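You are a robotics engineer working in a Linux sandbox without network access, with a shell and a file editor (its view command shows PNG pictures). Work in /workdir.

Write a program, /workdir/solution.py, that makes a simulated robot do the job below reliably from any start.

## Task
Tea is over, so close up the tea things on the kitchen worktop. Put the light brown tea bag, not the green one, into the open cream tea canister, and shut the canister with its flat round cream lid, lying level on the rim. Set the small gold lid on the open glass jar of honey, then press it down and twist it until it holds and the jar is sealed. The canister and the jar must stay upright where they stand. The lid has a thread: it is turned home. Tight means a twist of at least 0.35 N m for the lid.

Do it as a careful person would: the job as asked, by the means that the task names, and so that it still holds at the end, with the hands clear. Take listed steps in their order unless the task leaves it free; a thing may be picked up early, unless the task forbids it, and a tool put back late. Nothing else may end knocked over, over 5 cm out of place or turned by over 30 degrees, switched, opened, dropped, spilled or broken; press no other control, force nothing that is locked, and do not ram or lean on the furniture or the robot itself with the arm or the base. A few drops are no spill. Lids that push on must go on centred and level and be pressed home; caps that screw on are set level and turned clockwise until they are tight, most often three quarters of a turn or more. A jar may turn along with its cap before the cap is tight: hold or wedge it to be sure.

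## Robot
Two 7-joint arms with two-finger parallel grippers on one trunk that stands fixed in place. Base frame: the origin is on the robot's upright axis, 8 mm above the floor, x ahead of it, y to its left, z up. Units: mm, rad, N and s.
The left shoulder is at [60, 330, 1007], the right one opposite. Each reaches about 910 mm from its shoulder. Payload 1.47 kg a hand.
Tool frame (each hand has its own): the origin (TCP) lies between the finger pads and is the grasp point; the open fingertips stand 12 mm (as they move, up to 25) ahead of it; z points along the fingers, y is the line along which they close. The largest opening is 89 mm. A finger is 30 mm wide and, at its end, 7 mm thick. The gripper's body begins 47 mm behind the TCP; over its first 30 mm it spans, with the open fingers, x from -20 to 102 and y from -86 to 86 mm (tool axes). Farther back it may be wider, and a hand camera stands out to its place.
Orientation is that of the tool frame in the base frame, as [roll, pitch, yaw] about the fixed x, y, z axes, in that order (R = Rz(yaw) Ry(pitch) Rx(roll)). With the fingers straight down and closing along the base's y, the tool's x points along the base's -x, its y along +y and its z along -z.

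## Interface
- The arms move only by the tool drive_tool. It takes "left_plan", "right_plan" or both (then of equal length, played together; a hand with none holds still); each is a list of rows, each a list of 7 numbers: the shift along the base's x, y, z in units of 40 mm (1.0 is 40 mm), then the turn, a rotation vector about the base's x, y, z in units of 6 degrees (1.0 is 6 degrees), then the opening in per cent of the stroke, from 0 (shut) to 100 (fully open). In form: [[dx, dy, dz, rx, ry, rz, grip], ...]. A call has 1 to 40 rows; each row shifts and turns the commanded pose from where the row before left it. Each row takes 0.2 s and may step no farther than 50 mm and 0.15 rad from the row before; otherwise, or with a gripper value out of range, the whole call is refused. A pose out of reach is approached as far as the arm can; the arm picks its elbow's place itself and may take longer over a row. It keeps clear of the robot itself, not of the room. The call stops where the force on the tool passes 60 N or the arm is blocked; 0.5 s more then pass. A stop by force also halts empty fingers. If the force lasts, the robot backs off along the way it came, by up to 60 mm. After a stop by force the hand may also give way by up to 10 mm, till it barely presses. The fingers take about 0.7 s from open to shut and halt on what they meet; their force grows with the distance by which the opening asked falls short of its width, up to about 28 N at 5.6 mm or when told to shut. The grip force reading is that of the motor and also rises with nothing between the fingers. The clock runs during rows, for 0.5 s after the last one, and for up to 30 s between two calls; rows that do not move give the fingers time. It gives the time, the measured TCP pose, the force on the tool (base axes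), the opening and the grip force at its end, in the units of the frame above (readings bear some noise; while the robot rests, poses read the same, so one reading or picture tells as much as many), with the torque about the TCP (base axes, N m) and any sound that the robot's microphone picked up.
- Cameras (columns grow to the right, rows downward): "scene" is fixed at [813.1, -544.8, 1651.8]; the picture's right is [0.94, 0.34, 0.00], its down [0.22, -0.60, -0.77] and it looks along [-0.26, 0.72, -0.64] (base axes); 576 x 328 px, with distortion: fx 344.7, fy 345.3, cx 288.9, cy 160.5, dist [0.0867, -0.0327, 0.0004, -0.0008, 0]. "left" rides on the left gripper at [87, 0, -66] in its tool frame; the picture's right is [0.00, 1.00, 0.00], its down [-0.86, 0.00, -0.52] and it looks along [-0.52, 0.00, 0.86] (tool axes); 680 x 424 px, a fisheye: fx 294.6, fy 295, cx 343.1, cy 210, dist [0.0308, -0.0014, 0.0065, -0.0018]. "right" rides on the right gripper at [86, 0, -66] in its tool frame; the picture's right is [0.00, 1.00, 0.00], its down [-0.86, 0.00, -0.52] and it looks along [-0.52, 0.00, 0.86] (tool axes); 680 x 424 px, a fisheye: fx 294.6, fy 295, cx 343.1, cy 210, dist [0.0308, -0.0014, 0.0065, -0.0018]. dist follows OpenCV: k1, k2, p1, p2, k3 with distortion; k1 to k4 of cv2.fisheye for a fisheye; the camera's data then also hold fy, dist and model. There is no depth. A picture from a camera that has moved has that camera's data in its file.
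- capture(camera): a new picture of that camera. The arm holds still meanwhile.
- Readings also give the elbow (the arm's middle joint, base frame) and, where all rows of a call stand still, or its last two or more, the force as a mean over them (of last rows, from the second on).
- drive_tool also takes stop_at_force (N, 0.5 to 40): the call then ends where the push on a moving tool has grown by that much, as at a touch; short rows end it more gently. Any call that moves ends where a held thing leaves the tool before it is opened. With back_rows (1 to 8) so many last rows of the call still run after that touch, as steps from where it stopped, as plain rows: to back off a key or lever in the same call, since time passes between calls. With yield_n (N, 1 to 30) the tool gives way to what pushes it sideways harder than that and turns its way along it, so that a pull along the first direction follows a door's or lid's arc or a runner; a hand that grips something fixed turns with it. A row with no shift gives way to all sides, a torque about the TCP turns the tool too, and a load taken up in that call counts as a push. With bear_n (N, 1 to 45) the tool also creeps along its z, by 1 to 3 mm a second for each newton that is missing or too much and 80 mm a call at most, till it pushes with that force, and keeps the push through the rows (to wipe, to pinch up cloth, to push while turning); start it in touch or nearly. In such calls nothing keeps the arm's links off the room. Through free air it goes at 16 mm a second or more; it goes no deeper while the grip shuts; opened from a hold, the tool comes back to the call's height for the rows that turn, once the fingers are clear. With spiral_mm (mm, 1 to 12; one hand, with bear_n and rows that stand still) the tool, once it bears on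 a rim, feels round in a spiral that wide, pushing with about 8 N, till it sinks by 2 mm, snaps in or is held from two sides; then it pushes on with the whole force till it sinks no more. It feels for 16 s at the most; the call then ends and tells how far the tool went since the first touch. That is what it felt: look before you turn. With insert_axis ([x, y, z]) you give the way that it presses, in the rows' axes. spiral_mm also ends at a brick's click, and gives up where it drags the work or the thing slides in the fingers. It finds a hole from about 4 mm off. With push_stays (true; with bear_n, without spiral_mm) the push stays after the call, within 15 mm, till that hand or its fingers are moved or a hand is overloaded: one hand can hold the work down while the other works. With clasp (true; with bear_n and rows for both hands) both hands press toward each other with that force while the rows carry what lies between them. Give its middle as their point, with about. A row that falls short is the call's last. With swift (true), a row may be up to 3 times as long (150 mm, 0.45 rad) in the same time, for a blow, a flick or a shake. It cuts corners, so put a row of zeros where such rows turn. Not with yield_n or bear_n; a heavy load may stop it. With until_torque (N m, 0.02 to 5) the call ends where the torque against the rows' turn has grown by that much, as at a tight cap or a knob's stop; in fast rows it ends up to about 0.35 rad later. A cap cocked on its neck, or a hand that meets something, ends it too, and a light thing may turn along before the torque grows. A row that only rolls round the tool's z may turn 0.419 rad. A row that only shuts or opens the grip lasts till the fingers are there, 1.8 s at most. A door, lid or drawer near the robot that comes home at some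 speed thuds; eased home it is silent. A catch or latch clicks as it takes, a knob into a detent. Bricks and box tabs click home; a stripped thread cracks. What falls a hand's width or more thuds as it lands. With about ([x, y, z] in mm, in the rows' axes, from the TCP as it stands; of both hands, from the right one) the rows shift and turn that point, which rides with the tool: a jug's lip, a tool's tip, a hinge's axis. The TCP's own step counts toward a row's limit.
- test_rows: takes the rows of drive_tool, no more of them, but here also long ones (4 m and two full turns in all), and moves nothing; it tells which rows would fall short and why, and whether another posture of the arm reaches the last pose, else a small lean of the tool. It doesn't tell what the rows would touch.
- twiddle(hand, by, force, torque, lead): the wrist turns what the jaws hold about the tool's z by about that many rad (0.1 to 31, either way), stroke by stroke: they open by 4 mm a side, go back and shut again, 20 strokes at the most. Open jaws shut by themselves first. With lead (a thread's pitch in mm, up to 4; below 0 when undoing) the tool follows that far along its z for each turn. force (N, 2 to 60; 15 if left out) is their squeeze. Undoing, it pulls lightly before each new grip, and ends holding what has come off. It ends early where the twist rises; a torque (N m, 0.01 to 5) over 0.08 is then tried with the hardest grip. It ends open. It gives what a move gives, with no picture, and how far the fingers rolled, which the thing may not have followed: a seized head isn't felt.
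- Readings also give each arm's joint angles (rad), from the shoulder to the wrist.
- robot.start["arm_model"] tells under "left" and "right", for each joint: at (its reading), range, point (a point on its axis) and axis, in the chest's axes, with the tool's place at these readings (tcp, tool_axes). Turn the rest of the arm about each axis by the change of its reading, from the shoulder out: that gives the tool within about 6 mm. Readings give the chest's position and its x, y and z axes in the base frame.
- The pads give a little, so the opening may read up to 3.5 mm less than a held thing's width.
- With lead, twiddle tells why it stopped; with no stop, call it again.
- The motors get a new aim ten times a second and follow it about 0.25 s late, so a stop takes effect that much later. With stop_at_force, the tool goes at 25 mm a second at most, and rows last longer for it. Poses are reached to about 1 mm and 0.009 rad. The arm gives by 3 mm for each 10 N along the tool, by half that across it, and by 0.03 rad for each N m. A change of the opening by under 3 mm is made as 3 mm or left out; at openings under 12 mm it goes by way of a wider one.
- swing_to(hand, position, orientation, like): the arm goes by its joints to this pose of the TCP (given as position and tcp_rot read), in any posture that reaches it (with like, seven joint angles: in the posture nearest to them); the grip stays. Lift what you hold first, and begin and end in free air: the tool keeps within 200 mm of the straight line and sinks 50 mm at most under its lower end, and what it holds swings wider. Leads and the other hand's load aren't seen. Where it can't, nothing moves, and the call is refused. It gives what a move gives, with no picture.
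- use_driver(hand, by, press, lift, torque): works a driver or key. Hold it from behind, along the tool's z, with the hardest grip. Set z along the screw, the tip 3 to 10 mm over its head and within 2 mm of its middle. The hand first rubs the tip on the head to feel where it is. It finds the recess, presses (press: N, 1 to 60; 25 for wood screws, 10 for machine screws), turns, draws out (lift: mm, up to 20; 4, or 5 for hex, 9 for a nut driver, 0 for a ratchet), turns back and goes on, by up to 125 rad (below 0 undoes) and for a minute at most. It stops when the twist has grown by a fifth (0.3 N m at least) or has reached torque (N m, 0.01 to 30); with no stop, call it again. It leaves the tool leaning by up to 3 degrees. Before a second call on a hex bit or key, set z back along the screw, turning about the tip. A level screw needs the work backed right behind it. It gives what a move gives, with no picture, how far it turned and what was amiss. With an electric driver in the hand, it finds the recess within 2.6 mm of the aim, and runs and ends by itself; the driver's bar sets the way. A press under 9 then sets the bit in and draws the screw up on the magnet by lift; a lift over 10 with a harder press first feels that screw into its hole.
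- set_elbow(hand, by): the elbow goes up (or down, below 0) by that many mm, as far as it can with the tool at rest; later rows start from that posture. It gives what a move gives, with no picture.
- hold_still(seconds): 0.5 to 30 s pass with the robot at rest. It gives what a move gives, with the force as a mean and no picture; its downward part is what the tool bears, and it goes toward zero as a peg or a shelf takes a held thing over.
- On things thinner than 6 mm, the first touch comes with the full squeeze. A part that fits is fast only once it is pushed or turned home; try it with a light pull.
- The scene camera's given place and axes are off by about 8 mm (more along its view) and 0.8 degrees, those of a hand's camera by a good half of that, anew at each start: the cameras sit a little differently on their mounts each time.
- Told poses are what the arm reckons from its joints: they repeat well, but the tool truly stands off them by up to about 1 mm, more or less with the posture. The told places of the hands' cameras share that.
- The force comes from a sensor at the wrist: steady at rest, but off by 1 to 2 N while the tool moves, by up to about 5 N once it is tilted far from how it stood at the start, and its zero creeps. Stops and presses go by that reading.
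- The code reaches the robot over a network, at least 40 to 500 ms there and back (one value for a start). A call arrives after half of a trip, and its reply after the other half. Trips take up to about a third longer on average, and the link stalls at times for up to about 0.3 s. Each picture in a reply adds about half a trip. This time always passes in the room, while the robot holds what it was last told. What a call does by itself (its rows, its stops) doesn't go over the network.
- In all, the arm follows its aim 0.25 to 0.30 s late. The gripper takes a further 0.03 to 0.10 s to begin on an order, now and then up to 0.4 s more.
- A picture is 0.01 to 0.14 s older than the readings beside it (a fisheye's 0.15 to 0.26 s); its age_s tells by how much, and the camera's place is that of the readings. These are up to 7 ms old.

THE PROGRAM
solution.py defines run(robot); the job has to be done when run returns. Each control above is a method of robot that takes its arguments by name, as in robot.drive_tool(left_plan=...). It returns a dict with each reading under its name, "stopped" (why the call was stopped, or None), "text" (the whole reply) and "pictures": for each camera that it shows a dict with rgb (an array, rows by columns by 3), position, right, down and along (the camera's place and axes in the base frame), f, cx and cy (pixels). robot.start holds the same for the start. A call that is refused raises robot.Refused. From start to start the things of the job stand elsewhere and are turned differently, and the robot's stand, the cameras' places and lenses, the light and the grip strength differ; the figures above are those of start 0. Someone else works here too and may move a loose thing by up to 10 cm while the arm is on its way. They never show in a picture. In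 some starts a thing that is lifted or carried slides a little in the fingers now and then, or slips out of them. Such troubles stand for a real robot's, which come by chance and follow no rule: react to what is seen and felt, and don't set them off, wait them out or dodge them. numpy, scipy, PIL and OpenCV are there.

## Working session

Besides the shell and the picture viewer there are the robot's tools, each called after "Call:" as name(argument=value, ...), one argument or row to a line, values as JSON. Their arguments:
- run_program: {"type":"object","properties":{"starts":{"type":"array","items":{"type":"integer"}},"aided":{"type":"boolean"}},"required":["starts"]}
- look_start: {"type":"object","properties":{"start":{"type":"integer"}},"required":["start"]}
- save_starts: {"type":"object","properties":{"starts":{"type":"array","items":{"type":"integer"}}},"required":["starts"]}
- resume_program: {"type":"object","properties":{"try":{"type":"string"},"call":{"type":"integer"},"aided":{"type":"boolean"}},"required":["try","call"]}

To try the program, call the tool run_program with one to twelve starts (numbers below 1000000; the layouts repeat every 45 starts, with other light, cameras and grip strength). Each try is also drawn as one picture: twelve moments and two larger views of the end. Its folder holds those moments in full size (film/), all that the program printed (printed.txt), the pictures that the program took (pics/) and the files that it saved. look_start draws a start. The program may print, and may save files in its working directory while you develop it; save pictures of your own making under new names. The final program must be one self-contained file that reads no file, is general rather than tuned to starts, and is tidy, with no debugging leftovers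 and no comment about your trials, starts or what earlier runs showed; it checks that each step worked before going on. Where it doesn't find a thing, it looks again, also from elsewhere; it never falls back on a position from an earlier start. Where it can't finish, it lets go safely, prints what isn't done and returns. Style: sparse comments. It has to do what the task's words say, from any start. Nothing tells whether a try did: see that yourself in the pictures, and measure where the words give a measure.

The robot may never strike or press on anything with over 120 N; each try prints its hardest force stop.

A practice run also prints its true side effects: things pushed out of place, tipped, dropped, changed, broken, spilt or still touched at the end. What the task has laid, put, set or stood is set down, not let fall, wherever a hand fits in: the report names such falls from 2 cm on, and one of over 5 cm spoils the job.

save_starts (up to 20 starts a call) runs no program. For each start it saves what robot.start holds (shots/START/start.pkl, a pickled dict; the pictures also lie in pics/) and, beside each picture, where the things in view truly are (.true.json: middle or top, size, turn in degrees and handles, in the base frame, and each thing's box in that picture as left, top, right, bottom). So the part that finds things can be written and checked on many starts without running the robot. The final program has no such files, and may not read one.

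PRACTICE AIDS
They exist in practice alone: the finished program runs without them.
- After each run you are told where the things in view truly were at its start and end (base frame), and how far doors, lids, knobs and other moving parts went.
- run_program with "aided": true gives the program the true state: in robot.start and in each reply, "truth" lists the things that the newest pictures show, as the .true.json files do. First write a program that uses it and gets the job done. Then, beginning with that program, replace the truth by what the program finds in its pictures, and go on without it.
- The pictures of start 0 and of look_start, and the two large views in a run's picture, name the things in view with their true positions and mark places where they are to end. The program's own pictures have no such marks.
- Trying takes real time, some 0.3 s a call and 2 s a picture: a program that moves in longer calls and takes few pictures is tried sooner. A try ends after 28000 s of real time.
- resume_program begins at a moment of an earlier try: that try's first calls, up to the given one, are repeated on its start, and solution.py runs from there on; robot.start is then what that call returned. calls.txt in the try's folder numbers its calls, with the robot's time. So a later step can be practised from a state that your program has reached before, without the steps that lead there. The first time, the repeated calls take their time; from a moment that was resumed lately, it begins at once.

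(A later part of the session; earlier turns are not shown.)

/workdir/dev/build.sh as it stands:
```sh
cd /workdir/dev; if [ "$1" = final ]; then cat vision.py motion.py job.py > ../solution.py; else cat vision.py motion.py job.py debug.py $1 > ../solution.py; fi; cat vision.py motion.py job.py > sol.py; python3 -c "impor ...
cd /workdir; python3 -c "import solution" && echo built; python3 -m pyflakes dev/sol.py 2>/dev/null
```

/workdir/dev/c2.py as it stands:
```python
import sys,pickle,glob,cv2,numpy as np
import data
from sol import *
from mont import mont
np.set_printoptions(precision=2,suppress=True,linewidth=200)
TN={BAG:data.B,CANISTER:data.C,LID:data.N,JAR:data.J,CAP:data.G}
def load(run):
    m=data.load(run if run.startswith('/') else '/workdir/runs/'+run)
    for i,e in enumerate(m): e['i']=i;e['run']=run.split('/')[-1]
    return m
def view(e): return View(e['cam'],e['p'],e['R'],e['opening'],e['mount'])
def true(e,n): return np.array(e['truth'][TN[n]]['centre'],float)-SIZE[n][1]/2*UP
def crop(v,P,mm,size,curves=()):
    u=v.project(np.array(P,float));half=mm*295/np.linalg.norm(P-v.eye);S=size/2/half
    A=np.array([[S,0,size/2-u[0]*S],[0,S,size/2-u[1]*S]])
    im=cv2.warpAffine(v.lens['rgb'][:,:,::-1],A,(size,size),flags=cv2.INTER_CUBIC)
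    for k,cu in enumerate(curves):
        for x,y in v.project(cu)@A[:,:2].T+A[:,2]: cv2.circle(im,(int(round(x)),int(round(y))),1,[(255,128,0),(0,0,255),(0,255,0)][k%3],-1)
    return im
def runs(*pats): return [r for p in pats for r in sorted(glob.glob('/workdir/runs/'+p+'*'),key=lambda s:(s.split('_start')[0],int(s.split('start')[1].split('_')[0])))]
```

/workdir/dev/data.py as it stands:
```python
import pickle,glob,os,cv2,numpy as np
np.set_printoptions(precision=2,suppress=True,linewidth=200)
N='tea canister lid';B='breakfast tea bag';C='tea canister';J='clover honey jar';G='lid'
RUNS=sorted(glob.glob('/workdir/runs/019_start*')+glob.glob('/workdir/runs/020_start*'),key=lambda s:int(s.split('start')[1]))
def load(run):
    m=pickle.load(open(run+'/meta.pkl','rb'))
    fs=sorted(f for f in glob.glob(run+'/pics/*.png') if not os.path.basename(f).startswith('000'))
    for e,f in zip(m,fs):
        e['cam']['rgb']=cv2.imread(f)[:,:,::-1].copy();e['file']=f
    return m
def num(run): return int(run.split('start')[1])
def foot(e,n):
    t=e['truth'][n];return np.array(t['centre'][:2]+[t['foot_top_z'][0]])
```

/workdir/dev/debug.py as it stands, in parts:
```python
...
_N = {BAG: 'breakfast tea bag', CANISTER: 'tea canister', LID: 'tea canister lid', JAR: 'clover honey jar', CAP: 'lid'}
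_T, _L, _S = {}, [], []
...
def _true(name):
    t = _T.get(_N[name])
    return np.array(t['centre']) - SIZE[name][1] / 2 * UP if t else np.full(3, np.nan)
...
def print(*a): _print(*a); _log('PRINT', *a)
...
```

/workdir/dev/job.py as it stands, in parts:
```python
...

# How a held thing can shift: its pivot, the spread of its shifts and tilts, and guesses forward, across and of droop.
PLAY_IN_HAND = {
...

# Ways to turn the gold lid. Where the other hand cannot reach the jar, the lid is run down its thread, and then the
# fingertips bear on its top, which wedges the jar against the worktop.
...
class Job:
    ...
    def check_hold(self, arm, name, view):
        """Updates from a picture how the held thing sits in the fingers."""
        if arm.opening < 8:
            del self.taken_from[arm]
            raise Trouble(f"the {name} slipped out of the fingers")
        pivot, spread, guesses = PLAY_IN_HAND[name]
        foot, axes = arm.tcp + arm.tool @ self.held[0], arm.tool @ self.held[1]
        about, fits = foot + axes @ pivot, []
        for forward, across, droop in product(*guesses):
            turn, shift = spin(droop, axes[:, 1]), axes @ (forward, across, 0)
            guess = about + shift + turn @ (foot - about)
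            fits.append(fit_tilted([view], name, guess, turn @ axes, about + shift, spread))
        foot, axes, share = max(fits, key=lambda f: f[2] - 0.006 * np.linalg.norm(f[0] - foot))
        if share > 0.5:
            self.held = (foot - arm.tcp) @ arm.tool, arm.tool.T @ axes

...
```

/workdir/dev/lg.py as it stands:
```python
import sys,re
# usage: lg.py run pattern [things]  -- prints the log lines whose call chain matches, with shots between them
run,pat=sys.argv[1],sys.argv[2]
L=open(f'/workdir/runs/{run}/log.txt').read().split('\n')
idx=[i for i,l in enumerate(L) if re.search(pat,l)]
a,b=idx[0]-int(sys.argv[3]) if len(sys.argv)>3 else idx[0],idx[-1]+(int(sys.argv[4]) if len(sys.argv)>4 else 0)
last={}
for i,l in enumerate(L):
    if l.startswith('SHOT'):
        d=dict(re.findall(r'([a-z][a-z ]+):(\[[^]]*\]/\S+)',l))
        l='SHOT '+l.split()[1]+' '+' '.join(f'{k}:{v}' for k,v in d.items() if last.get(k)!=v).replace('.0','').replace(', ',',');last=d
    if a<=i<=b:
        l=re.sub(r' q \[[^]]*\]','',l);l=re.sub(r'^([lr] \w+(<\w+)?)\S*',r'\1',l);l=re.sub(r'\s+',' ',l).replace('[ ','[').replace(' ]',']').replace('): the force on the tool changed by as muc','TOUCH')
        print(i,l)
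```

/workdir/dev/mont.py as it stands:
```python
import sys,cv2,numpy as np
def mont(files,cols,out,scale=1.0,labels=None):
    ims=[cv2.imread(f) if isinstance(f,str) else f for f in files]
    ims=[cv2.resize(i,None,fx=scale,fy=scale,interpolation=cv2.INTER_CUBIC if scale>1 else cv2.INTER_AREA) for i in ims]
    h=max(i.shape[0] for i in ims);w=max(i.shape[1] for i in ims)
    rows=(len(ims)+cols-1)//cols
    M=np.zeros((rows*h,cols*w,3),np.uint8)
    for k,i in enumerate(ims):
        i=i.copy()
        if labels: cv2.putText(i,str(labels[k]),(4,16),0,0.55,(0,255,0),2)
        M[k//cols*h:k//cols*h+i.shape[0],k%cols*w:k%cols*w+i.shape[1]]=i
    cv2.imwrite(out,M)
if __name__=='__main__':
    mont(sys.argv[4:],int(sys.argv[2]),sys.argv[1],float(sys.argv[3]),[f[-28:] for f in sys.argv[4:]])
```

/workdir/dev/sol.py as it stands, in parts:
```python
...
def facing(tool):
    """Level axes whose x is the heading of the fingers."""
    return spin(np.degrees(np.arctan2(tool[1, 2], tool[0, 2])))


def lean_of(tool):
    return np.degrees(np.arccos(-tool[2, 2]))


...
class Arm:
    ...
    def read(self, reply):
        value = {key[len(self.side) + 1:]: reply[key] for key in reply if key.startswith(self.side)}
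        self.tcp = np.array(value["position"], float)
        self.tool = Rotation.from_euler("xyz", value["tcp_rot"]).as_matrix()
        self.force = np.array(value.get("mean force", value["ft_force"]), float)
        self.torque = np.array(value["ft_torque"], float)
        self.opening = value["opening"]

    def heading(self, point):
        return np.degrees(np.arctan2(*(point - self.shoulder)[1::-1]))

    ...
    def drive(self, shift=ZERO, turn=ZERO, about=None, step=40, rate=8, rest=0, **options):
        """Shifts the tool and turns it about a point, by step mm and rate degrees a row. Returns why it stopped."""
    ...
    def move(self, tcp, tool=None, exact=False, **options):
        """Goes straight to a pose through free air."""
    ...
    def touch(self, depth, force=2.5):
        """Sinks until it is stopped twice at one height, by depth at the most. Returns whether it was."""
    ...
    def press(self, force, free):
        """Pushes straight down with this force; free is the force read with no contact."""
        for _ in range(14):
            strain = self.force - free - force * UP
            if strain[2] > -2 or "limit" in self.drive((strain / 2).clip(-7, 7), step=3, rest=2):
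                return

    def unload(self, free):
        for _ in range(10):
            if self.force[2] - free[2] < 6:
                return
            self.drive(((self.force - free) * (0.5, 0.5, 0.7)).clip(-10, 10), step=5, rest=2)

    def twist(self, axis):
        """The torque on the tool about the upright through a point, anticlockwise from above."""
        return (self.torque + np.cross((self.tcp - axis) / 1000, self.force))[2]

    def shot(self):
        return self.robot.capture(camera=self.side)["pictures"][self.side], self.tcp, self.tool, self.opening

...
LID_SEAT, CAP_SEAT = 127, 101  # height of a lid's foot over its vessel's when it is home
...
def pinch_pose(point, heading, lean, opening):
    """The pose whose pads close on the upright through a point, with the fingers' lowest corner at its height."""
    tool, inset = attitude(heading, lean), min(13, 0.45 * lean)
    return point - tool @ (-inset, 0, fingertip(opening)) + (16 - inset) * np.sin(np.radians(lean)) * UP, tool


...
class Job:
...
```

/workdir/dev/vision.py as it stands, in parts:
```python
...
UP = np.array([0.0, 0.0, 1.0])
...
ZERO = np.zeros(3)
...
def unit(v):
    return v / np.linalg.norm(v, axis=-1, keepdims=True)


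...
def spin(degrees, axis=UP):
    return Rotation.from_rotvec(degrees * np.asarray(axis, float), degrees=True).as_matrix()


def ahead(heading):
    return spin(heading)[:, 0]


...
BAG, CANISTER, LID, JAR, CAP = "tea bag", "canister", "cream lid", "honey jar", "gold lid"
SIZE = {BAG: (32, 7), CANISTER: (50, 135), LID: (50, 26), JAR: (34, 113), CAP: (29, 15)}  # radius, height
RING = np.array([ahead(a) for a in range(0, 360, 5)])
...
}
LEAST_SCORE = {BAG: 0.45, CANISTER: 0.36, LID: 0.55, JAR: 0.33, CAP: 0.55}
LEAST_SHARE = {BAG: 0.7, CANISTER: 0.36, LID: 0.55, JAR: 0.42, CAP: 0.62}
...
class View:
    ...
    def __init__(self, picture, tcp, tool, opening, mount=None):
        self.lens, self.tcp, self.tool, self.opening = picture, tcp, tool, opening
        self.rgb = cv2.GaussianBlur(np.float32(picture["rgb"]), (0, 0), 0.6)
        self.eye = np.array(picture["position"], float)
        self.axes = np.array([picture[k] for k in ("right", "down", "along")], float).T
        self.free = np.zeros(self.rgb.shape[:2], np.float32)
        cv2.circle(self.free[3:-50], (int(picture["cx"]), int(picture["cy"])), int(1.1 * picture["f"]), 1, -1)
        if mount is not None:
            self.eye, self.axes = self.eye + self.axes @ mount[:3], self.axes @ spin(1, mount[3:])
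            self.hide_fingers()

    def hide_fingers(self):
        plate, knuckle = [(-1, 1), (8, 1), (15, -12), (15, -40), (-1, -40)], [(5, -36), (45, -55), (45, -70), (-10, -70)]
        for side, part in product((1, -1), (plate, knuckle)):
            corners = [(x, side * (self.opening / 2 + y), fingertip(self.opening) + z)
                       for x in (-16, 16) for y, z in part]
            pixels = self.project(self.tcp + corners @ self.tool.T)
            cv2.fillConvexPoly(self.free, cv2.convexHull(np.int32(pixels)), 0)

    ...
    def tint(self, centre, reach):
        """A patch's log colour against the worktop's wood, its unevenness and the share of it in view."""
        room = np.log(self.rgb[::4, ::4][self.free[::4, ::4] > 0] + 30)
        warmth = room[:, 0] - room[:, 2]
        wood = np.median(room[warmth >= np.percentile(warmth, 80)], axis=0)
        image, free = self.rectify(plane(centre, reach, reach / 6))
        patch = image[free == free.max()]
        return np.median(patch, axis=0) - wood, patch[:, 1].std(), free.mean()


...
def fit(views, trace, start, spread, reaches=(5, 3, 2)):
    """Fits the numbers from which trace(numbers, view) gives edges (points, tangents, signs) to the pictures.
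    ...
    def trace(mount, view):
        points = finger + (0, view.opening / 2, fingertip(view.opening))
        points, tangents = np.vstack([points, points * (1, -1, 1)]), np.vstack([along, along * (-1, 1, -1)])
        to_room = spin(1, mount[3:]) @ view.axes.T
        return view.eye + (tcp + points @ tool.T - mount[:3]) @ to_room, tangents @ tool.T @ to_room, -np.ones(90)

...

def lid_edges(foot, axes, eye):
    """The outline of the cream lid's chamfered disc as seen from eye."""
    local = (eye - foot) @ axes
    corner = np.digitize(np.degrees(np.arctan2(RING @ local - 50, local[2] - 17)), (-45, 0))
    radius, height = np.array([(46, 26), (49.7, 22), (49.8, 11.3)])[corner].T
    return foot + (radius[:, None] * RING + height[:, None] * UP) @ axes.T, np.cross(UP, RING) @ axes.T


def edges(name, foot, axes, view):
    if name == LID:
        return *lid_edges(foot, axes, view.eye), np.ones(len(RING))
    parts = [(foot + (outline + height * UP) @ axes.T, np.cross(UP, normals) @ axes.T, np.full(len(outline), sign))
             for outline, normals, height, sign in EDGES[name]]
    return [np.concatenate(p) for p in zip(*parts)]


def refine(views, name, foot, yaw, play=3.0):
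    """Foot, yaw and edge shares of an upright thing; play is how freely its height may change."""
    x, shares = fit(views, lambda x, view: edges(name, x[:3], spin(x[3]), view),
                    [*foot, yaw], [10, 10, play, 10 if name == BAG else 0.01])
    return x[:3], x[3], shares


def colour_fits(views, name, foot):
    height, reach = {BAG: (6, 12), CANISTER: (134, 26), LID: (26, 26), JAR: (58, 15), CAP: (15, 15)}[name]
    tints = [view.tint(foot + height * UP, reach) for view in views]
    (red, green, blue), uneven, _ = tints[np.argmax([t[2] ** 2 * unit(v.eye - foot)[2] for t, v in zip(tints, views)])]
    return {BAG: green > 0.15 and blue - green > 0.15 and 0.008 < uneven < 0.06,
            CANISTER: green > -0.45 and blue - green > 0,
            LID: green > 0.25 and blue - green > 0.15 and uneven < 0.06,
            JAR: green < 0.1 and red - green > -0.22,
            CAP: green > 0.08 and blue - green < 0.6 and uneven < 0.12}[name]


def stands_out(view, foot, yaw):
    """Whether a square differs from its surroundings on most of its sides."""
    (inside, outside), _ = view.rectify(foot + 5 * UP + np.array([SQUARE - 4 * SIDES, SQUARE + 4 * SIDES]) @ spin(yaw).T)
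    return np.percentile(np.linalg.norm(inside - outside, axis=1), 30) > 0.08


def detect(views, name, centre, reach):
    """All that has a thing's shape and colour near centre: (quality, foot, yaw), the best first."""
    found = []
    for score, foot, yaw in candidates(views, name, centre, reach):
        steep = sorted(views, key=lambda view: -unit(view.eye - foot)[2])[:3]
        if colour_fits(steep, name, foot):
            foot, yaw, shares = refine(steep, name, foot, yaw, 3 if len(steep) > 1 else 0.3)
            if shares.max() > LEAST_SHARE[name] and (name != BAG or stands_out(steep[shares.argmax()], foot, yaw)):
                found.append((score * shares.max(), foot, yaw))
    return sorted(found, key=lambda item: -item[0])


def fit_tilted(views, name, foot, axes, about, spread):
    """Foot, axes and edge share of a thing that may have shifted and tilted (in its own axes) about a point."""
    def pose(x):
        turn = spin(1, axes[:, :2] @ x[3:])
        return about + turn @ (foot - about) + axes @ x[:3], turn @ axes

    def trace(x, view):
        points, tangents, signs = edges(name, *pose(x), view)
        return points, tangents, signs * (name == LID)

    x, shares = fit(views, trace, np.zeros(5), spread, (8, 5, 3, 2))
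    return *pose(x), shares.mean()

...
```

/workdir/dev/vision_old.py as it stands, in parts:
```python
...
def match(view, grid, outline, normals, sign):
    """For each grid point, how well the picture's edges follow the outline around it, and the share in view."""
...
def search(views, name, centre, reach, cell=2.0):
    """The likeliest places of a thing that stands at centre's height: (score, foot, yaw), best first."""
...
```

View /workdir/dev/o.png

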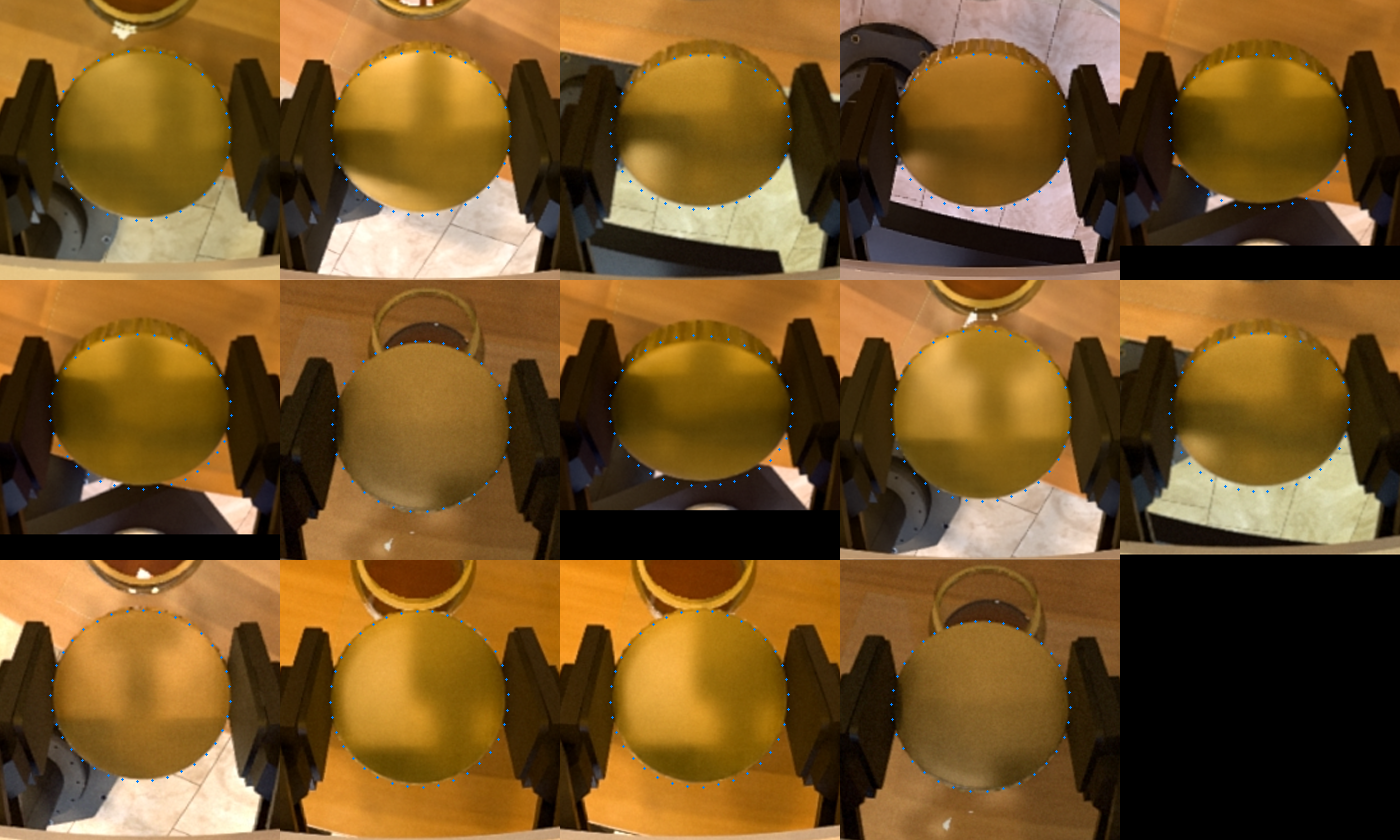

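```bash
cd /workdir/dev && python3 - <<'EOF'
s=open('vision.py').read()
s=s.replace('''def lid_edges(foot, axes, eye):
    """The outline of the cream lid's chamfered disc as seen from eye."""
    local = (eye - foot) @ axes
    corner = np.digitize(np.degrees(np.arctan2(RING @ local - 50, local[2] - 17)), (-45, 0))
    radius, height = np.array([(46, 26), (49.7, 22), (49.8, 11.3)])[corner].T
''','''def lid_edges(name, foot, axes, eye):
    """The outline of a lid's chamfered disc as seen from eye."""
    local, (radius, height) = (eye - foot) @ axes, CORNERS[name][1]
    corner = np.digitize(np.degrees(np.arctan2(RING @ local - radius, local[2] - height)), (-45, 0))
    radius, height = np.array(CORNERS[name])[corner].T
''')
s=s.replace('''    if name == LID:
        return *lid_edges(foot, axes, view.eye), np.ones(len(RING))
''','''    if name in CORNERS:  # the gold lid mirrors the hand, so it may be darker than what lies around it
        return *lid_edges(name, foot, axes, view.eye), np.full(len(RING), int(name == LID))
''')
s=s.replace('''LEAST_SCORE =''','''CORNERS = {LID: [(46, 26), (49.7, 22), (49.8, 11.3)], CAP: [(27, 15), (28.5, 13.3), (28.5, 0.3)]}  # radius, height
LEAST_SCORE =''')
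s=s.replace('''    def trace(x, view):
        points, tangents, signs = edges(name, *pose(x), view)
        return points, tangents, signs * (name == LID)

    x, shares = fit(views, trace, np.zeros(5), spread, (8, 5, 3, 2))
''','''    x, shares = fit(views, lambda x, view: edges(name, *pose(x), view), np.zeros(5), spread, (8, 5, 3, 2))
''')
open('vision.py','w').write(s)
EOF
sh build.sh; cat > t.py <<'EOF'
from c2 import *
import os,sol
for r in runs('021','022','024'):
    if not os.path.exists(r+'/meta.pkl'): continue
    for e in load(r):
        if e.get('mount') is None or not(53<e['opening']<60 and np.linalg.norm(true(e,CAP)-e['p'])<50): continue
        v=view(e);P=true(e,CAP);ax=facing(e['R']);out=[]
        for spread in ((2,.2,.5,.1,.1),(2,.2,2,.1,.1),(2,.2,2,.1,1)):
            f,a,s=fit_tilted([v],CAP,P+ax@(1.5,0,-2),ax,P+8*UP,spread)
            out.append(f"{((f-P)@ax).round(1)} t{np.degrees(np.arcsin(-a[2,0])):.1f} s{s:.2f}")
        print(e['run'],'lean %.0f'%lean_of(e['R']),e['truth']['lid']['tilt'],*out)
EOF
python3 t.py | sed 's/  */ /g'
```

```text
built
021_start0 lean 32 0 [-1.4 -0.2 -2.2] t-0.0 s0.78 [-0.7 -0.2 -1.1] t0.0 s0.67 [-0.8 -0.2 -1.3] t0.5 s0.67
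021_start2 lean 28 0 [-1.7 -0. -2. ] t-0.0 s0.67 [ 1.3 -0.1 1.7] t0.0 s0.94 [ 1.3 -0.1 1.7] t0.1 s0.94
021_start6 lean 20 0 [-0.6 -0.1 -1.6] t0.0 s0.52 [ 0.8 -0.4 1.1] t0.0 s0.77 [ 0.7 -0.4 1. ] t0.2 s0.77
021_start19 lean 20 0 [ 0.6 0. -1.1] t0.0 s0.53 [ 1.4 -0.2 1.6] t0.0 s1.00 [ 1.4 -0.3 1.5] t0.3 s1.00
022_start1 lean 24 4 [-0. 0.1 -1.6] t0.0 s0.76 [ 0.3 0.2 -0.7] t-0.0 s0.94 [ 0.3 0.2 -0.7] t-0.2 s0.91
022_start1 lean 24 2 [ 0.6 0. -1.6] t0.0 s0.63 [1.2 0.1 0.5] t-0.0 s0.94 [1.2 0.1 0.5] t-0.1 s0.94
022_start31 lean 64 0 [ 0.7 0.1 -1.1] t-0.0 s0.80 [ 0.2 -0. 0.1] t-0.0 s0.94 [ 0.3 -0. -0.1] t-0.5 s0.95
024_start1 lean 24 6 [-0.5 -0. -1.8] t-0.0 s0.78 [0.2 0.1 0.4] t-0.0 s0.88 [0.3 0.1 0.4] t-0.3 s0.88
024_start2 lean 36 0 [ 0.8 0.1 -1.6] t0.0 s0.49 [ 1.1 -0.1 1.8] t0.0 s0.90 [ 1.1 -0.1 1.8] t0.1 s0.90
024_start6 lean 24 2 [ 0.2 -0.1 -1.5] t0.0 s0.72 [ 0.9 -0.3 -0.2] t-0.0 s0.88 [ 0.9 -0.3 -0.2] t-0.1 s0.88
024_start7 lean 35 0 [-0.6 0.1 -1.2] t0.0 s0.63 [ 0.6 -0.1 1.8] t-0.0 s0.91 [ 0.6 -0.1 1.8] t-0.1 s0.91
024_start21 lean 44 0 [ 0.7 0.2 -1.1] t0.0 s0.86 [ 0.8 0.3 -0.1] t0.0 s0.97 [ 0.7 0.3 -0.1] t0.2 s0.97
024_start21 lean 44 0 [ 1.2 0.1 -0.9] t0.0 s0.96 [1.2 0. 0.2] t0.0 s0.94 [1.2 0. 0.2] t0.2 s0.94
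024_start31 lean 64 0 [ 1.3 0.1 -1.1] t-0.0 s0.79 [0.5 0.2 0.7] t-0.0 s0.89 [0.7 0.2 0.3] t-0.7 s0.91
```

```bash
cd /workdir/dev && cat > t.py <<'EOF'
from c2 import *
import os,sol
H=[];G=[]
for r in runs('021','022','024'):
    if not os.path.exists(r+'/meta.pkl'): continue
    m=load(r)
    for i,e in enumerate(m):
        if e.get('mount') is None: continue
        if 53<e['opening']<60 and np.linalg.norm(true(e,CAP)-e['p'])<50: H.append((view(e),true(e,CAP),facing(e['R'])))
        if e['tag'].startswith('look<reach_for<pick<set_on') and m[i-1]['tag']==e['tag'] and 'views_of' in m[i-2]['tag'] and np.linalg.norm(true(e,CAP)-true(m[i-3],CAP))<1:
            G.append(([view(x) for x in m[i-3:i+1]],true(e,CAP),0))
        if 'is_on<gold' in e['tag'] and m[i-1]['tag']==e['tag'] and m[i-2]['tag']!=e['tag'] and true(e,CAP)[2]>true(e,JAR)[2]+50: G.append(([view(x) for x in m[i-1:i+1]],true(e,CAP),1))
for C in ([(27,15),(28.5,13.3),(28.5,0.3)],[(27,15),(28.7,13),(29,0)],[(27,15),(28.8,12.5),(29,0)],[(27,15),(29,12),(29.1,0)],[(27,15),(28.4,14),(29,0)]):
    sol.CORNERS[CAP]=C;o=[]
    for v,P,ax in H:
        f,a,s=max((fit_tilted([v],CAP,P+ax@d,ax,P+8*UP,(2,.2,2,.1,.3)) for d in ((1.5,0,-2),(1.5,0,2))),key=lambda f:f[2]);o.append([*((f-P)@ax),s])
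    print(C,'held',np.mean(o,0),np.std(o,0))
    for nm,sel,k in (('pair',[0,1],0),('+45',[0,1,2],0),('+6',[0,1,3],0),('onjar',[0,1],1)):
        o=[]
        for vs,P,kk in G:
            if kk!=k: continue
            f,_,s=refine([vs[i] for i in sel],CAP,P+[1,-1,1],0);o.append([*((f-P)@facing(vs[-1].tool)),s[-1]])
        print('   ',nm,len(o),np.mean(o,0),np.std(o,0),'min',np.min(o,0)[3].round(2))
EOF
python3 t.py | sed 's/  */ /g'
```

```text
[(27, 15), (28.5, 13.3), (28.5, 0.3)] held [ 0.85 -0.07 1.03 0.93] [0.4 0.19 0.94 0.05]
 pair 24 [0.59 0.29 0.44 0.97] [0.38 0.9 2.03 0.07] min 0.64
 +45 24 [ 0.46 -0.22 1.49 0.9 ] [0.31 0.41 0.9 0.05] min 0.8
 +6 24 [ 0.56 -0.12 1.09 0.81] [0.32 0.39 0.5 0.09] min 0.58
 onjar 26 [0.21 0.27 0.48 0.95] [0.34 0.79 0.88 0.05] min 0.79
[(27, 15), (28.7, 13), (29, 0)] held [ 0.41 -0.05 0.29 0.92] [0.38 0.2 0.92 0.08]
 pair 24 [ 0.61 0.36 -0.38 0.98] [0.38 0.95 1.88 0.03] min 0.88
 +45 24 [ 0.39 -0.22 1.02 0.9 ] [0.32 0.4 0.95 0.05] min 0.79
 +6 24 [ 0.44 -0.13 0.78 0.82] [0.35 0.4 0.5 0.08] min 0.57
 onjar 26 [ 0.36 0.41 -0.12 0.95] [0.41 0.81 1. 0.05] min 0.86
[(27, 15), (28.8, 12.5), (29, 0)] held [ 0.44 -0.06 0.53 0.92] [0.38 0.2 0.93 0.07]
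 pair 24 [ 0.63 0.41 -0.5 0.98] [0.39 0.95 1.94 0.02] min 0.9
 +45 24 [ 0.38 -0.21 1.15 0.9 ] [0.33 0.4 0.97 0.06] min 0.79
 +6 24 [ 0.43 -0.14 0.97 0.82] [0.37 0.4 0.51 0.08] min 0.57
 onjar 26 [0.37 0.44 0.01 0.95] [0.41 0.81 0.99 0.05] min 0.82
[(27, 15), (29, 12), (29.1, 0)] held [ 0.37 -0.06 0.4 0.93] [0.43 0.2 0.98 0.05]
 pair 24 [ 0.65 0.49 -1.17 0.98] [0.41 0.96 1.93 0.02] min 0.94
 +45 24 [ 0.31 -0.18 0.9 0.89] [0.36 0.39 1.02 0.07] min 0.76
 +6 24 [ 0.38 -0.14 0.85 0.81] [0.45 0.4 0.55 0.09] min 0.51
 onjar 26 [ 0.41 0.53 -0.24 0.92] [0.44 0.81 1.02 0.06] min 0.79
[(27, 15), (28.4, 14), (29, 0)] held [ 0.4 -0.04 -0.1 0.91] [0.44 0.21 1.01 0.06]
 pair 24 [0.56 0.24 0.42 0.98] [0.36 0.95 1.8 0.05] min 0.76
 +45 24 [ 0.44 -0.25 1.11 0.91] [0.31 0.4 0.92 0.05] min 0.79
 +6 24 [ 0.46 -0.14 0.72 0.81] [0.32 0.41 0.51 0.08] min 0.58
 onjar 26 [ 0.29 0.32 -0. 0.96] [0.4 0.8 1. 0.04] min 0.88
```

```bash
cd /workdir/dev && python3 - <<'EOF'
s=open('vision.py').read()
s=s.replace("CAP: [(27, 15), (28.5, 13.3), (28.5, 0.3)]","CAP: [(27, 15), (28.7, 13), (29, 0)]")
a=s.index("def colour_fits");b=s.index("def stands_out")
s=s[:a]+'''def colour_fits(view, name, foot):
    height, reach = {BAG: (6, 12), CANISTER: (134, 26), LID: (26, 26), JAR: (58, 15), CAP: (15, 15)}[name]
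    (red, green, blue), uneven, seen = view.tint(foot + height * UP, reach)
    return seen > 0.7 and {BAG: green > 0.15 and blue - green > 0.15 and 0.008 < uneven < 0.06,
                           CANISTER: green > -0.45 and blue - green > 0,
                           LID: green > 0.25 and blue - green > 0.15 and uneven < 0.06,
                           JAR: green < 0.1 and red - green > -0.22,
                           CAP: green > 0.08 and blue - green < 0.6 and uneven < 0.12}[name]


'''+s[b:]
s=s.replace("        if colour_fits(steep, name, foot):","        if any(colour_fits(view, name, foot) for view in steep[:2]):")
open('vision.py','w').write(s)
s=open('job.py').read()
a=s.index("# How a held thing can shift");b=s.index("# Ways to turn")
s=s[:a]+'''# How a held thing can shift: its pivot, the spread of its shifts and tilts, and guesses (forward, across, up, droop).
PLAY_IN_HAND = {
    BAG: ((0, 0, 4), (3, 0.3, 0.3, 0.1, 0.5), ((0, -7, 7), (0,), (0,), (0,))),
    LID: ((-44, 0, 8), (0.7, 3, 0.5, 0.5, 3), ((0,), (0, -8, 8), (0,), (0, -7, 7))),
    CAP: ((0, 0, 8), (2, 0.2, 2, 0.1, 0.3), ((0, -5, 5), (0,), (0, -4, 4, 8), (0,))),
}

'''+s[b:]
s=s.replace('''        for forward, across, droop in product(*guesses):
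            turn, shift = spin(droop, axes[:, 1]), axes @ (forward, across, 0)
''','''        for *shift, droop in product(*guesses):
            turn, shift = spin(droop, axes[:, 1]), axes @ shift
''')
open('job.py','w').write(s)
EOF
sh build.sh; cat t_detect.py; cat > t.py <<'EOF'
from c2 import *
import os,sol
o=[];rng=np.random.default_rng(0)
for r in runs('021','022','024'):
    if not os.path.exists(r+'/meta.pkl'): continue
    for e in load(r):
        if e['tag'].startswith('look<reach_for<pick<set_on'):
            v=view(e)
            for k in range(3):
                P=true(e,CAP)+facing(e['R'])@(70*ahead(rng.uniform(-50,50)))
                o.append(refine([v],CAP,P,0)[2][0])
print(np.percentile(o,[50,80,90,97,100]))
EOF
python3 t.py; time python3 t_detect.py 2>&1 | tail -30 | cut -c1-200
```

```text
built
from common import *
from multiprocessing import Pool
cv2.setNumThreads(1)
t=time.time()
for r in RUNS:views(r)
pickle.dump(M,open('mounts2.pkl','wb'));M0=pickle.load(open('mounts_true.pkl','rb'));D=np.array([M[k]-M0[k] for k in M]);print(D.mean(0),D.std(0),np.abs(D).max(0),time.time()-t)
def job(r):
    m,vs=views(r);out='%2d '%num(r);t=time.time();z=worktop_height([vs[:2],vs[2:4]]);out+='%3.0f'%(z-foot(m[-1],C)[2]);E=[]
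    for n in NAME:
        c=foot(m[-1],n)
        for f in detect([v for e,v in zip(m,vs) if len(e['tag'])==1],NAME[n],*((np.array([700,0,z+4]),650) if n!=B else (foot(m[-1],C),300))),detect([v for e,v in zip(m,vs) if e['tag']==n],NAME[n],c+[5,5,1],130):
            ok=[np.linalg.norm(x[1]-c)<8 for x in f];E.append(f[0][1]-c if f and ok[0] else [np.nan]*3)
            out+=' %2.0f/%2.0f'%(100*max([x[0] for x,o in zip(f,ok) if o]+[0]),100*max([x[0] for x,o in zip(f,ok) if not o]+[0]))
        out+=' |'
    return out+' %.0f'%(time.time()-t),E
print(*NAME.values());EE=[]
for o,E in Pool(2).imap(job,RUNS):print(o);EE.append(E)
print(np.c_[np.nanmean(EE,0),np.nanstd(EE,0)])
[0.25 0.3  0.32 0.33 0.35]
 4   0 77/ 0 65/ 0 | 45/ 0 45/ 0 | 88/ 0 73/ 0 | 48/ 0 35/ 0 | 84/ 0 88/ 0 | 5
 5  -1 75/ 0 53/37 | 38/ 0 41/ 0 | 84/ 0 63/ 0 | 59/ 0 35/ 0 | 73/ 0 82/ 0 | 6
 6   0 73/36 55/ 0 | 47/ 0 46/ 0 | 85/ 0 75/ 0 | 46/ 0 30/ 0 | 75/43 89/ 0 | 6
 7  -1 73/ 0 56/ 0 | 40/ 0 41/ 0 | 85/ 0 72/ 0 | 36/ 0 37/ 0 | 69/ 0 65/ 0 | 6
 8  -1 76/ 0 53/ 0 | 49/ 0 41/ 0 | 91/ 0 87/ 0 | 38/ 0 37/ 0 | 76/ 0 87/ 0 | 6
12  -1 71/ 0 54/ 0 | 43/ 0 41/ 0 | 88/ 0 74/ 0 | 48/ 0 34/ 0 | 75/ 0 73/ 0 | 6
16   0 61/ 0 59/ 0 | 29/ 0 46/ 0 | 72/ 0 50/ 0 | 50/ 0 36/ 0 | 86/ 0 89/ 0 | 6
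17  -1 72/37 65/ 0 | 40/ 0 52/ 0 | 88/ 0 76/ 0 | 52/ 0 34/ 0 | 76/ 0 74/ 0 | 6
19   0 57/ 0 66/ 0 | 52/ 0 44/ 0 | 79/ 0 73/ 0 | 46/ 0 40/ 0 | 73/ 0 91/ 0 | 6
21  -1 58/ 0 70/34 | 33/ 0 36/ 0 | 76/ 0 58/ 0 | 48/ 0 43/ 0 | 76/ 0 91/ 0 | 6
23   1 73/ 0 65/ 0 | 40/ 0 44/ 0 | 87/ 0 82/ 0 | 45/ 0 46/ 0 | 73/ 0 70/ 0 | 6
26   2 49/ 0 53/ 0 | 41/ 0 50/ 0 | 83/ 0 68/ 0 | 43/ 0 41/ 0 | 68/ 0 85/ 0 | 6
27   0 72/ 0 61/ 0 | 24/ 0 39/ 0 | 81/ 0 64/ 0 | 41/ 0 28/ 0 | 75/ 0 73/ 0 | 6
28  -1  0/ 0 61/ 0 | 39/ 0 45/ 0 | 83/ 0 61/ 0 | 45/ 0 32/ 0 | 74/36 89/ 0 | 6
31   0 73/ 0 57/ 0 | 33/ 0 43/ 0 | 89/ 0 67/ 0 | 38/ 0 42/ 0 | 68/ 0 87/ 0 | 6
33  -1 72/ 0 63/ 0 | 46/ 0 40/ 0 | 86/ 0 69/ 0 | 36/ 0 41/ 0 | 76/ 0 85/ 0 | 6
34  -2 77/ 0 52/ 0 | 46/ 0 36/ 0 | 84/ 0 55/ 0 | 55/ 0 42/ 0 | 84/ 0 88/ 0 | 6
37  -1 67/ 0 57/ 0 | 49/ 0 48/ 0 | 85/ 0 85/ 0 | 62/ 0 42/ 0 |  0/ 0 91/ 0 | 7
40  -1 76/ 0 60/ 0 | 39/ 0 48/ 0 | 88/ 0 70/ 0 | 39/ 0 45/ 0 | 72/ 0 81/ 0 | 6
44  -2 74/39 65/ 0 | 32/ 0 41/ 0 | 85/ 0 83/ 0 | 55/ 0 37/ 0 | 81/ 0 71/ 0 | 5
[[ 0.59  0.49  0.75  1.02  0.58  1.24]
 [ 0.62 -0.21  0.98  0.67  0.62  0.02]
 [ 0.79  0.19 -0.17  0.74  0.59  0.89]
 [ 0.02 -0.01  0.48  0.56  0.62  0.23]
 [ 1.24  0.28  0.12  0.81  0.45  1.05]
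 [ 0.82 -0.19  0.91  0.64  0.55  0.07]
 [ 0.55  0.33  1.11  0.71  0.78  0.99]
 [-0.23 -0.04  0.97  0.69  0.8   0.06]
 [ 0.93  0.34  1.99  0.8   0.97  1.24]
 [ 0.54  0.26  0.93  0.49  0.88  0.03]]
real	1m14.405s
user	2m17.463s
sys	0m4.116s
```

```bash
cd /workdir/dev && python3 - <<'EOF'
s=open('vision.py').read()
s=s.replace('''            self.hide_fingers()

''','''            self.hide_fingers()
        room = np.log(self.rgb[::4, ::4][self.free[::4, ::4] > 0] + 30)
        warmth = room[:, 0] - room[:, 2]
        self.wood = np.median(room[warmth >= np.percentile(warmth, 80)], axis=0)

''')
s=s.replace('''        room = np.log(self.rgb[::4, ::4][self.free[::4, ::4] > 0] + 30)
        warmth = room[:, 0] - room[:, 2]
        wood = np.median(room[warmth >= np.percentile(warmth, 80)], axis=0)
        image, free''','''        image, free''').replace("np.median(patch, axis=0) - wood","np.median(patch, axis=0) - self.wood")
s=s.replace('''        steep = sorted(views, key=lambda view: -unit(view.eye - foot)[2])[:3]
''','''        top = foot + SIZE[name][1] * UP
        steep = sorted(views, key=lambda view: -unit(view.eye - foot)[2] * view.tint(top, 20)[2])[:3]
''')
open('vision.py','w').write(s)
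EOF
sh build.sh; python3 t_detect.py 2>&1 | cut -c1-200 | head -28 | awk 'NR>2' | grep -E '/[1-9]| 0/'; grep -n "" ../runs/024_start1/calls.txt | sed -n '1,3p;225,232p' | cut -c1-150; python3 lg.py 024_start1 'push 54' 75 0 | head -60 | cut -c1-140
```

```text
built
 1  -3 67/ 0 70/ 0 | 50/ 0 41/ 0 | 85/ 0 83/ 0 | 70/ 0 45/ 0 |  0/ 0 70/ 0 | 6
 5  -1 75/ 0 53/37 | 38/ 0 41/ 0 | 84/ 0 63/ 0 | 59/ 0 35/ 0 | 73/ 0 82/ 0 | 5
 6   0 73/36 55/ 0 | 47/ 0 46/ 0 | 85/ 0 75/ 0 | 46/ 0 30/ 0 | 75/43 89/ 0 | 5
17  -1 72/37 65/ 0 | 40/ 0 52/ 0 | 88/ 0 76/ 0 | 52/ 0 34/ 0 | 76/ 0 74/ 0 | 5
21  -1 58/ 0 70/34 | 33/ 0 36/ 0 | 76/ 0 58/ 0 | 48/ 0 43/ 0 | 76/ 0 91/ 0 | 5
28  -1 63/ 0 61/ 0 | 39/ 0 45/ 0 | 83/ 0 61/ 0 | 45/ 0 32/ 0 | 74/35 89/ 0 | 5
37  -1 65/ 0 57/ 0 | 49/ 0 48/ 0 | 85/ 0 85/ 0 | 62/ 0 42/ 0 |  0/ 0 91/ 0 | 6
44  -2 74/39 65/ 0 | 32/ 0 41/ 0 | 85/ 0 83/ 0 | 55/ 0 37/ 0 | 81/ 0 71/ 0 | 5
1:1 3.9 s swing_to
2:2 5.0 s drive_tool
3:3 5.2 s capture
225:225 379.8 s drive_tool
226:226 386.5 s drive_tool
227:227 388.1 s drive_tool
228:228 389.6 s drive_tool
229:229 390.7 s drive_tool
230:230 393.0 s drive_tool
231:231 394.4 s drive_tool
232:232 396.1 s drive_tool
248 r move<screw p [504.3 -608.8 1041.1] d [0.4 -0.6 -0.1] F [-0.2 -0.2 -0.1] Tz 0.01 op 67.5 
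249 r jaws<make_stroke p [504.4 -608.8 1041.3] d [0.1 0. 0.2] F [-0.3 -0.4 0.] Tz 0.01 op 57.3 
250 r press<make_stroke p [504.5 -609.1 1041.2] d [0.1 -0.3 -0.1] F [-1.4 1.9 10.1] Tz 0.02 op 57.3 
251 r make_stroke<g p [503.6 -610.3 1040.3] d [-0.9 -1.2 -0.9] F [0.8 -1.5 6.3] Tz 0.03 op 57.3 
252 r unload<make_stroke p [503.8 -609.8 1040.3] d [0.2 0.5 0.] F [-1.5 -0.4 2.1] Tz 0.02 op 57.3 
253 r jaws<make_stroke p [503.5 -609.2 1039.7] d [-0.3 0.6 -0.6] F [-0.5 -0.2 0.3] Tz 0.03 op 68.4 
254 CALL make_stroke False push 12 
255 r move<screw p [503.7 -609.4 1040.4] d [0.2 -0.2 0.7] F [-0.2 -0.1 0.] Tz 0.01 op 68.4 
256 r screw<tighten_gold_lid p [504.8 -608.5 1040.6] d [1.1 0.9 0.2] F [-0.4 0. 0.1] Tz 0.00 op 68.4 
257 r move<screw p [504.7 -608.8 1040.8] d [-0.1 -0.3 0.2] F [-0.4 -0.1 0.] Tz 0.00 op 68.4 
258 r jaws<make_stroke p [504.7 -608.8 1040.9] d [0. 0. 0.1] F [-0.4 -0.3 -0.1] Tz 0.01 op 57.3 
259 r press<make_stroke p [504.7 -608.9 1040.9] d [0. -0.1 0.] F [-1.5 2.2 10.1] Tz -0.01 op 57.3 
260 r make_stroke<g p [503.8 -610.3 1040.2] d [-0.9 -1.4 -0.7] F [0.6 -1.6 6.6] Tz 0.03 op 57.3 
261 r unload<make_stroke p [503.8 -610.2 1040.2] d [0. 0.1 0.] F [-0.9 0.1 1.9] Tz 0.01 op 57.3 
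262 r jaws<make_stroke p [503.5 -610.1 1039.4] d [-0.3 0.1 -0.8] F [-0.6 -0.3 0.3] Tz 0.02 op 68.4 
263 CALL make_stroke False push 12 
264 r move<screw p [503.6 -610.2 1041.8] d [0.1 -0.1 2.4] F [-0.6 -0.1 -0.1] Tz 0.03 op 68.4 
265 r move<screw p [503.6 -609.9 1040.5] d [0. 0.3 -1.3] F [-0.6 -0.2 -0.1] Tz 0.03 op 68.1 
266 r screw<tighten_gold_lid p [505.3 -608.8 1040.9] d [1.7 1.1 0.4] F [-0.7 -0.5 0.] Tz 0.03 op 68.4 
267 r move<screw p [504.5 -608.6 1040.4] d [-0.8 0.2 -0.5] F [-0.3 -0.2 0.1] Tz 0.01 op 68.4 
268 r jaws<make_stroke p [504.5 -608.6 1040.6] d [0. 0. 0.2] F [-0.4 -0.1 0.1] Tz -0.01 op 57.6 
269 r press<make_stroke p [504.6 -608.9 1040.6] d [0.1 -0.3 0.] F [-1.6 2.1 10.2] Tz -0.01 op 57.6 
270 r make_stroke<g p [503. -610.4 1040.1] d [-1.6 -1.5 -0.5] F [-0.3 -1.9 8.5] Tz 0.05 op 57.6 
271 r unload<make_stroke p [503. -610.4 1040.2] d [0. 0. 0.1] F [-0.5 -0.5 0.5] Tz 0.05 op 57.6 
272 r jaws<make_stroke p [503.1 -610.4 1040.2] d [0.1 0. 0.] F [-0.6 -0.3 0.1] Tz 0.02 op 67.5 
273 CALL make_stroke False push 12 
274 r move<screw p [503.2 -610.5 1041.4] d [0.1 -0.1 1.2] F [-0.7 -0.2 -0.2] Tz 0.02 op 67.5 
275 r screw<tighten_gold_lid p [505.2 -609. 1040.9] d [2. 1.5 -0.5] F [-0.4 0. 0.1] Tz 0.00 op 67.5 
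276 r jaws<screw p [505. -609.1 1041.] d [-0.2 -0.1 0.1] F [-0.5 -0.1 0.] Tz 0.00 op 67.5 
277 r move<screw p [505. -609.4 1081.8] d [0. -0.3 40.8] F [-0.8 -0.2 0.] Tz 0.00 op 67.5 
278 r move<travel p [505.5 -609. 1160.5] d [0.5 0.4 78.7] F [-0.5 -0.4 -0.1] Tz 0.01 op 38.7 
279 r move<travel p [504.2 -609.4 1160.7] d [-1.3 -0.4 0.2] F [-0.5 -0.2 0.2] Tz 0.01 op 38.7 
280 r move<travel p [504.7 -607.9 1080.7] d [0.5 1.5 -80.] F [-0.5 -0.1 -0.2] Tz 0.01 op 38.7 
281 SHOT 41 honey jar:[502,-609,967]/152/0 gold lid:[502,-609,1020]/55/0
282 CALL sight_gold_lid [0.8 0.6 101.6]
283 r move<screw p [504.1 -608.6 1062.2] d [-0.6 -0.7 -18.5] F [-0.6 -0.3 0.] Tz 0.01 op 38.7 
284 r touch<make_stroke p [503.5 -608.5 1054.6] d [-0.6 0.1 -7.6] F [-0.3 -0.1 0.7] Tz 0.01 op 38.7 d): the force on the tool changed by as 
285 r touch<make_stroke p [503.5 -608.5 1054.6] d [0. 0. 0.] F [-0.2 -0.1 1.] Tz 0.00 op 38.7 TOUCH
286 r press<make_stroke p [503.8 -608.5 1053.9] d [0.3 0. -0.7] F [-1.3 1.9 12.1] Tz 0.01 op 39.3 
287 r press<make_stroke p [503.9 -608.9 1053.4] d [0.1 -0.4 -0.5] F [-2.5 2.9 22.2] Tz 0.05 op 41.1 
288 r press<make_stroke p [503.6 -607.7 1053.8] d [-0.3 1.2 0.4] F [-1.8 4.2 33.4] Tz 0.00 op 37.2 
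289 r press<make_stroke p [504. -607.2 1052.1] d [0.4 0.5 -1.7] F [-0.7 2.9 40.6] Tz 0.06 op 44.7 
290 r press<make_stroke p [503.4 -606.9 1052.8] d [-0.6 0.3 0.7] F [-1.4 5.4 52.9] Tz -0.01 op 40.8 
291 r make_stroke<g p [503.7 -606. 1052.7] d [0.3 0.9 -0.1] F [-1.2 2.5 52.1] Tz 0.09 op 40.8 
292 r make_stroke<g p [503.7 -606.1 1052.7] d [0. -0.1 0.] F [0.1 1.3 53.] Tz 0.09 op 40.8 
293 r make_stroke<g p [503.8 -605.6 1052.6] d [0.1 0.5 -0.1] F [0.4 -1.2 51.8] Tz 0.11 op 41.1 
294 r make_stroke<g p [503.9 -605.7 1052.6] d [0.1 -0.1 0.] F [-1.4 0.4 53.6] Tz 0.08 op 41.1 
295 r make_stroke<g p [504. -605.7 1052.5] d [0.1 0. -0.1] F [-1.5 0.2 53.4] Tz 0.08 op 41.1 
296 r make_stroke<g p [503.9 -605.8 1052.6] d [-0.1 -0.1 0.1] F [1.8 -1.9 52.9] Tz 0.10 op 41.1 
297 r make_stroke<g p [504.2 -605.8 1052.5] d [0.3 0. -0.1] F [-1.1 0.1 54.8] Tz 0.28 op 41.7 
298 r make_stroke<g p [504.3 -605.7 1052.4] d [0.1 0.1 -0.1] F [-1.1 -0.1 54.6] Tz 0.28 op 41.7 
299 r make_stroke<g p [504.2 -606.1 1052.5] d [-0.1 -0.4 0.1] F [0.3 -0.3 53.1] Tz 0.31 op 41.7 
300 r make_stroke<g p [504.5 -606.3 1052.7] d [0.3 -0.2 0.2] F [-0.3 -0.4 54.2] Tz 0.26 op 41.1 
301 r make_stroke<g p [504.7 -606.3 1052.6] d [0.2 0. -0.1] F [-0.7 -0.5 54.] Tz 0.28 op 41.7 
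302 r make_stroke<g p [504.7 -606.6 1052.7] d [0. -0.3 0.1] F [-0.1 -1.3 53.7] Tz 0.29 op 41.1 
303 r make_stroke<g p [504.7 -607.1 1052.5] d [0. -0.5 -0.2] F [-0.2 -1.2 53.5] Tz 0.33 op 41.1 
304 r make_stroke<g p [504.7 -607.4 1052.6] d [0. -0.3 0.1] F [-0.1 -1.5 53.3] Tz 0.32 op 41.1 
305 r make_stroke<g p [505. -607.5 1052.6] d [0.3 -0.1 0.] F [-1.1 0.3 53.6] Tz 0.27 op 41.1 
306 r make_stroke<g p [504.9 -607.6 1052.6] d [-0.1 -0.1 0.] F [-0.1 -1.2 54.2] Tz 0.30 op 41.1 
307 r make_stroke<g p [505. -607.9 1052.7] d [0.1 -0.3 0.1] F [-0.1 -1.4 53.] Tz 0.30 op 41.1 Traceback (most recent call last):
  File "/workdir/dev/lg.py", line 14, in <module>
    print(i,l)
    ~~~~~^^^^^
BrokenPipeError: [Errno 32] Broken pipe
```

```bash
cd /workdir/dev && cat > callno.py <<'EOF'
import sys,re
L=open(f'/workdir/runs/{sys.argv[1]}/log.txt').read().split('\n');C=open(f'/workdir/runs/{sys.argv[1]}/calls.txt').read().split('\n')
n=2
for i,l in enumerate(L):
    if re.match(r'[lr] |SHOT',l): n+=1
    if re.search(sys.argv[2],l): print(i,'call',C[n-1],'|',l[:70])
EOF
python3 callno.py 024_start1 'CALL (gold_lid_is_on|cream_lid_is_home)'; python3 callno.py 024_start31 'CALL (gold_lid_is_on|cream_lid_is_home)'
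cat > x1.py <<'EOF'

def _run(robot):
    job = Job(robot); arm = job.arms[1]; arm.mount = np.zeros(6)
    def see(tag):
        arm.shot(); print(tag, 'jar', _true(JAR), _T[_N[JAR]]['yaw'], _T[_N[JAR]]['tilt'], 'cap', _T[_N[CAP]]['yaw'])
    see('start')
    def down(off, push, h=20):
        axis = _true(JAR) + (CAP_SEAT + 26) * UP; own = arm.heading(axis)
        arm.grip = 39
        arm.move(*pinch_pose(axis + spin(own + h) @ off + 10 * UP, own + h, 15, 57), exact=True)
        free, idle = arm.force, arm.twist(axis)
        arm.touch(30, 4); arm.press(push, free)
        return axis, free, idle, arm.tool
    for sgn in (1, -1):
        axis, free, idle, tool = down(ZERO, 40); F = facing(tool); out = []
        for k in range(12):
            arm.drive(sgn * F[:, 1] * 1.0 + 0.4 * (arm.force - free - 40 * UP) * UP, rest=2); f = (arm.force - free) @ F; out.append('%.1f/%.0f' % (f[1], f[2]))
        print('slide', *out); arm.unload(free); arm.move(arm.tcp + 30 * UP); see('after')
    for off, side in (((0, 0, 0), (0, 0)), ((0, 0, 0), (0, 6)), ((0, 0, 0), (0, -10)), ((0, 0, 0), (8, 0)), ((0, 0, 0), (-8, 0))):
        axis, free, idle, tool = down(np.array(off), 50); F = facing(tool); out = []; p0 = arm.tcp
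        for k in range(10):
            strain = arm.force - arm.tool @ tool.T @ free - F @ (*side, 50)
            arm.drive((0.3 * strain).clip(-8, 8), -1.5 * UP, axis, rest=2); out.append('%.0f' % (100 * (arm.twist(axis + arm.tcp - p0) - idle)))
        print('turn', off, side, *out, (arm.force - free) @ F, (arm.tcp - p0) @ F); arm.unload(free); arm.move(arm.tcp + 30 * UP); see('after')
EOF
sh build.sh x1.py
```

```text
184 call 154 256.5 s drive_tool | CALL cream_lid_is_home True
232 call 193 317.5 s capture | CALL gold_lid_is_on True
333 call 284 473.4 s capture | CALL gold_lid_is_on True
389 call 334 550.8 s capture | CALL gold_lid_is_on True
477 call 416 675.0 s capture | CALL gold_lid_is_on True
188 call 162 238.8 s drive_tool | CALL cream_lid_is_home True
257 call 219 315.9 s capture | CALL gold_lid_is_on True
475 call 424 605.6 s capture | CALL gold_lid_is_on True
892 call 821 1232.9 s capture | CALL gold_lid_is_on True
903 call 827 1241.9 s capture | CALL gold_lid_is_on True
913 call 832 1250.0 s capture | CALL gold_lid_is_on True
built
```

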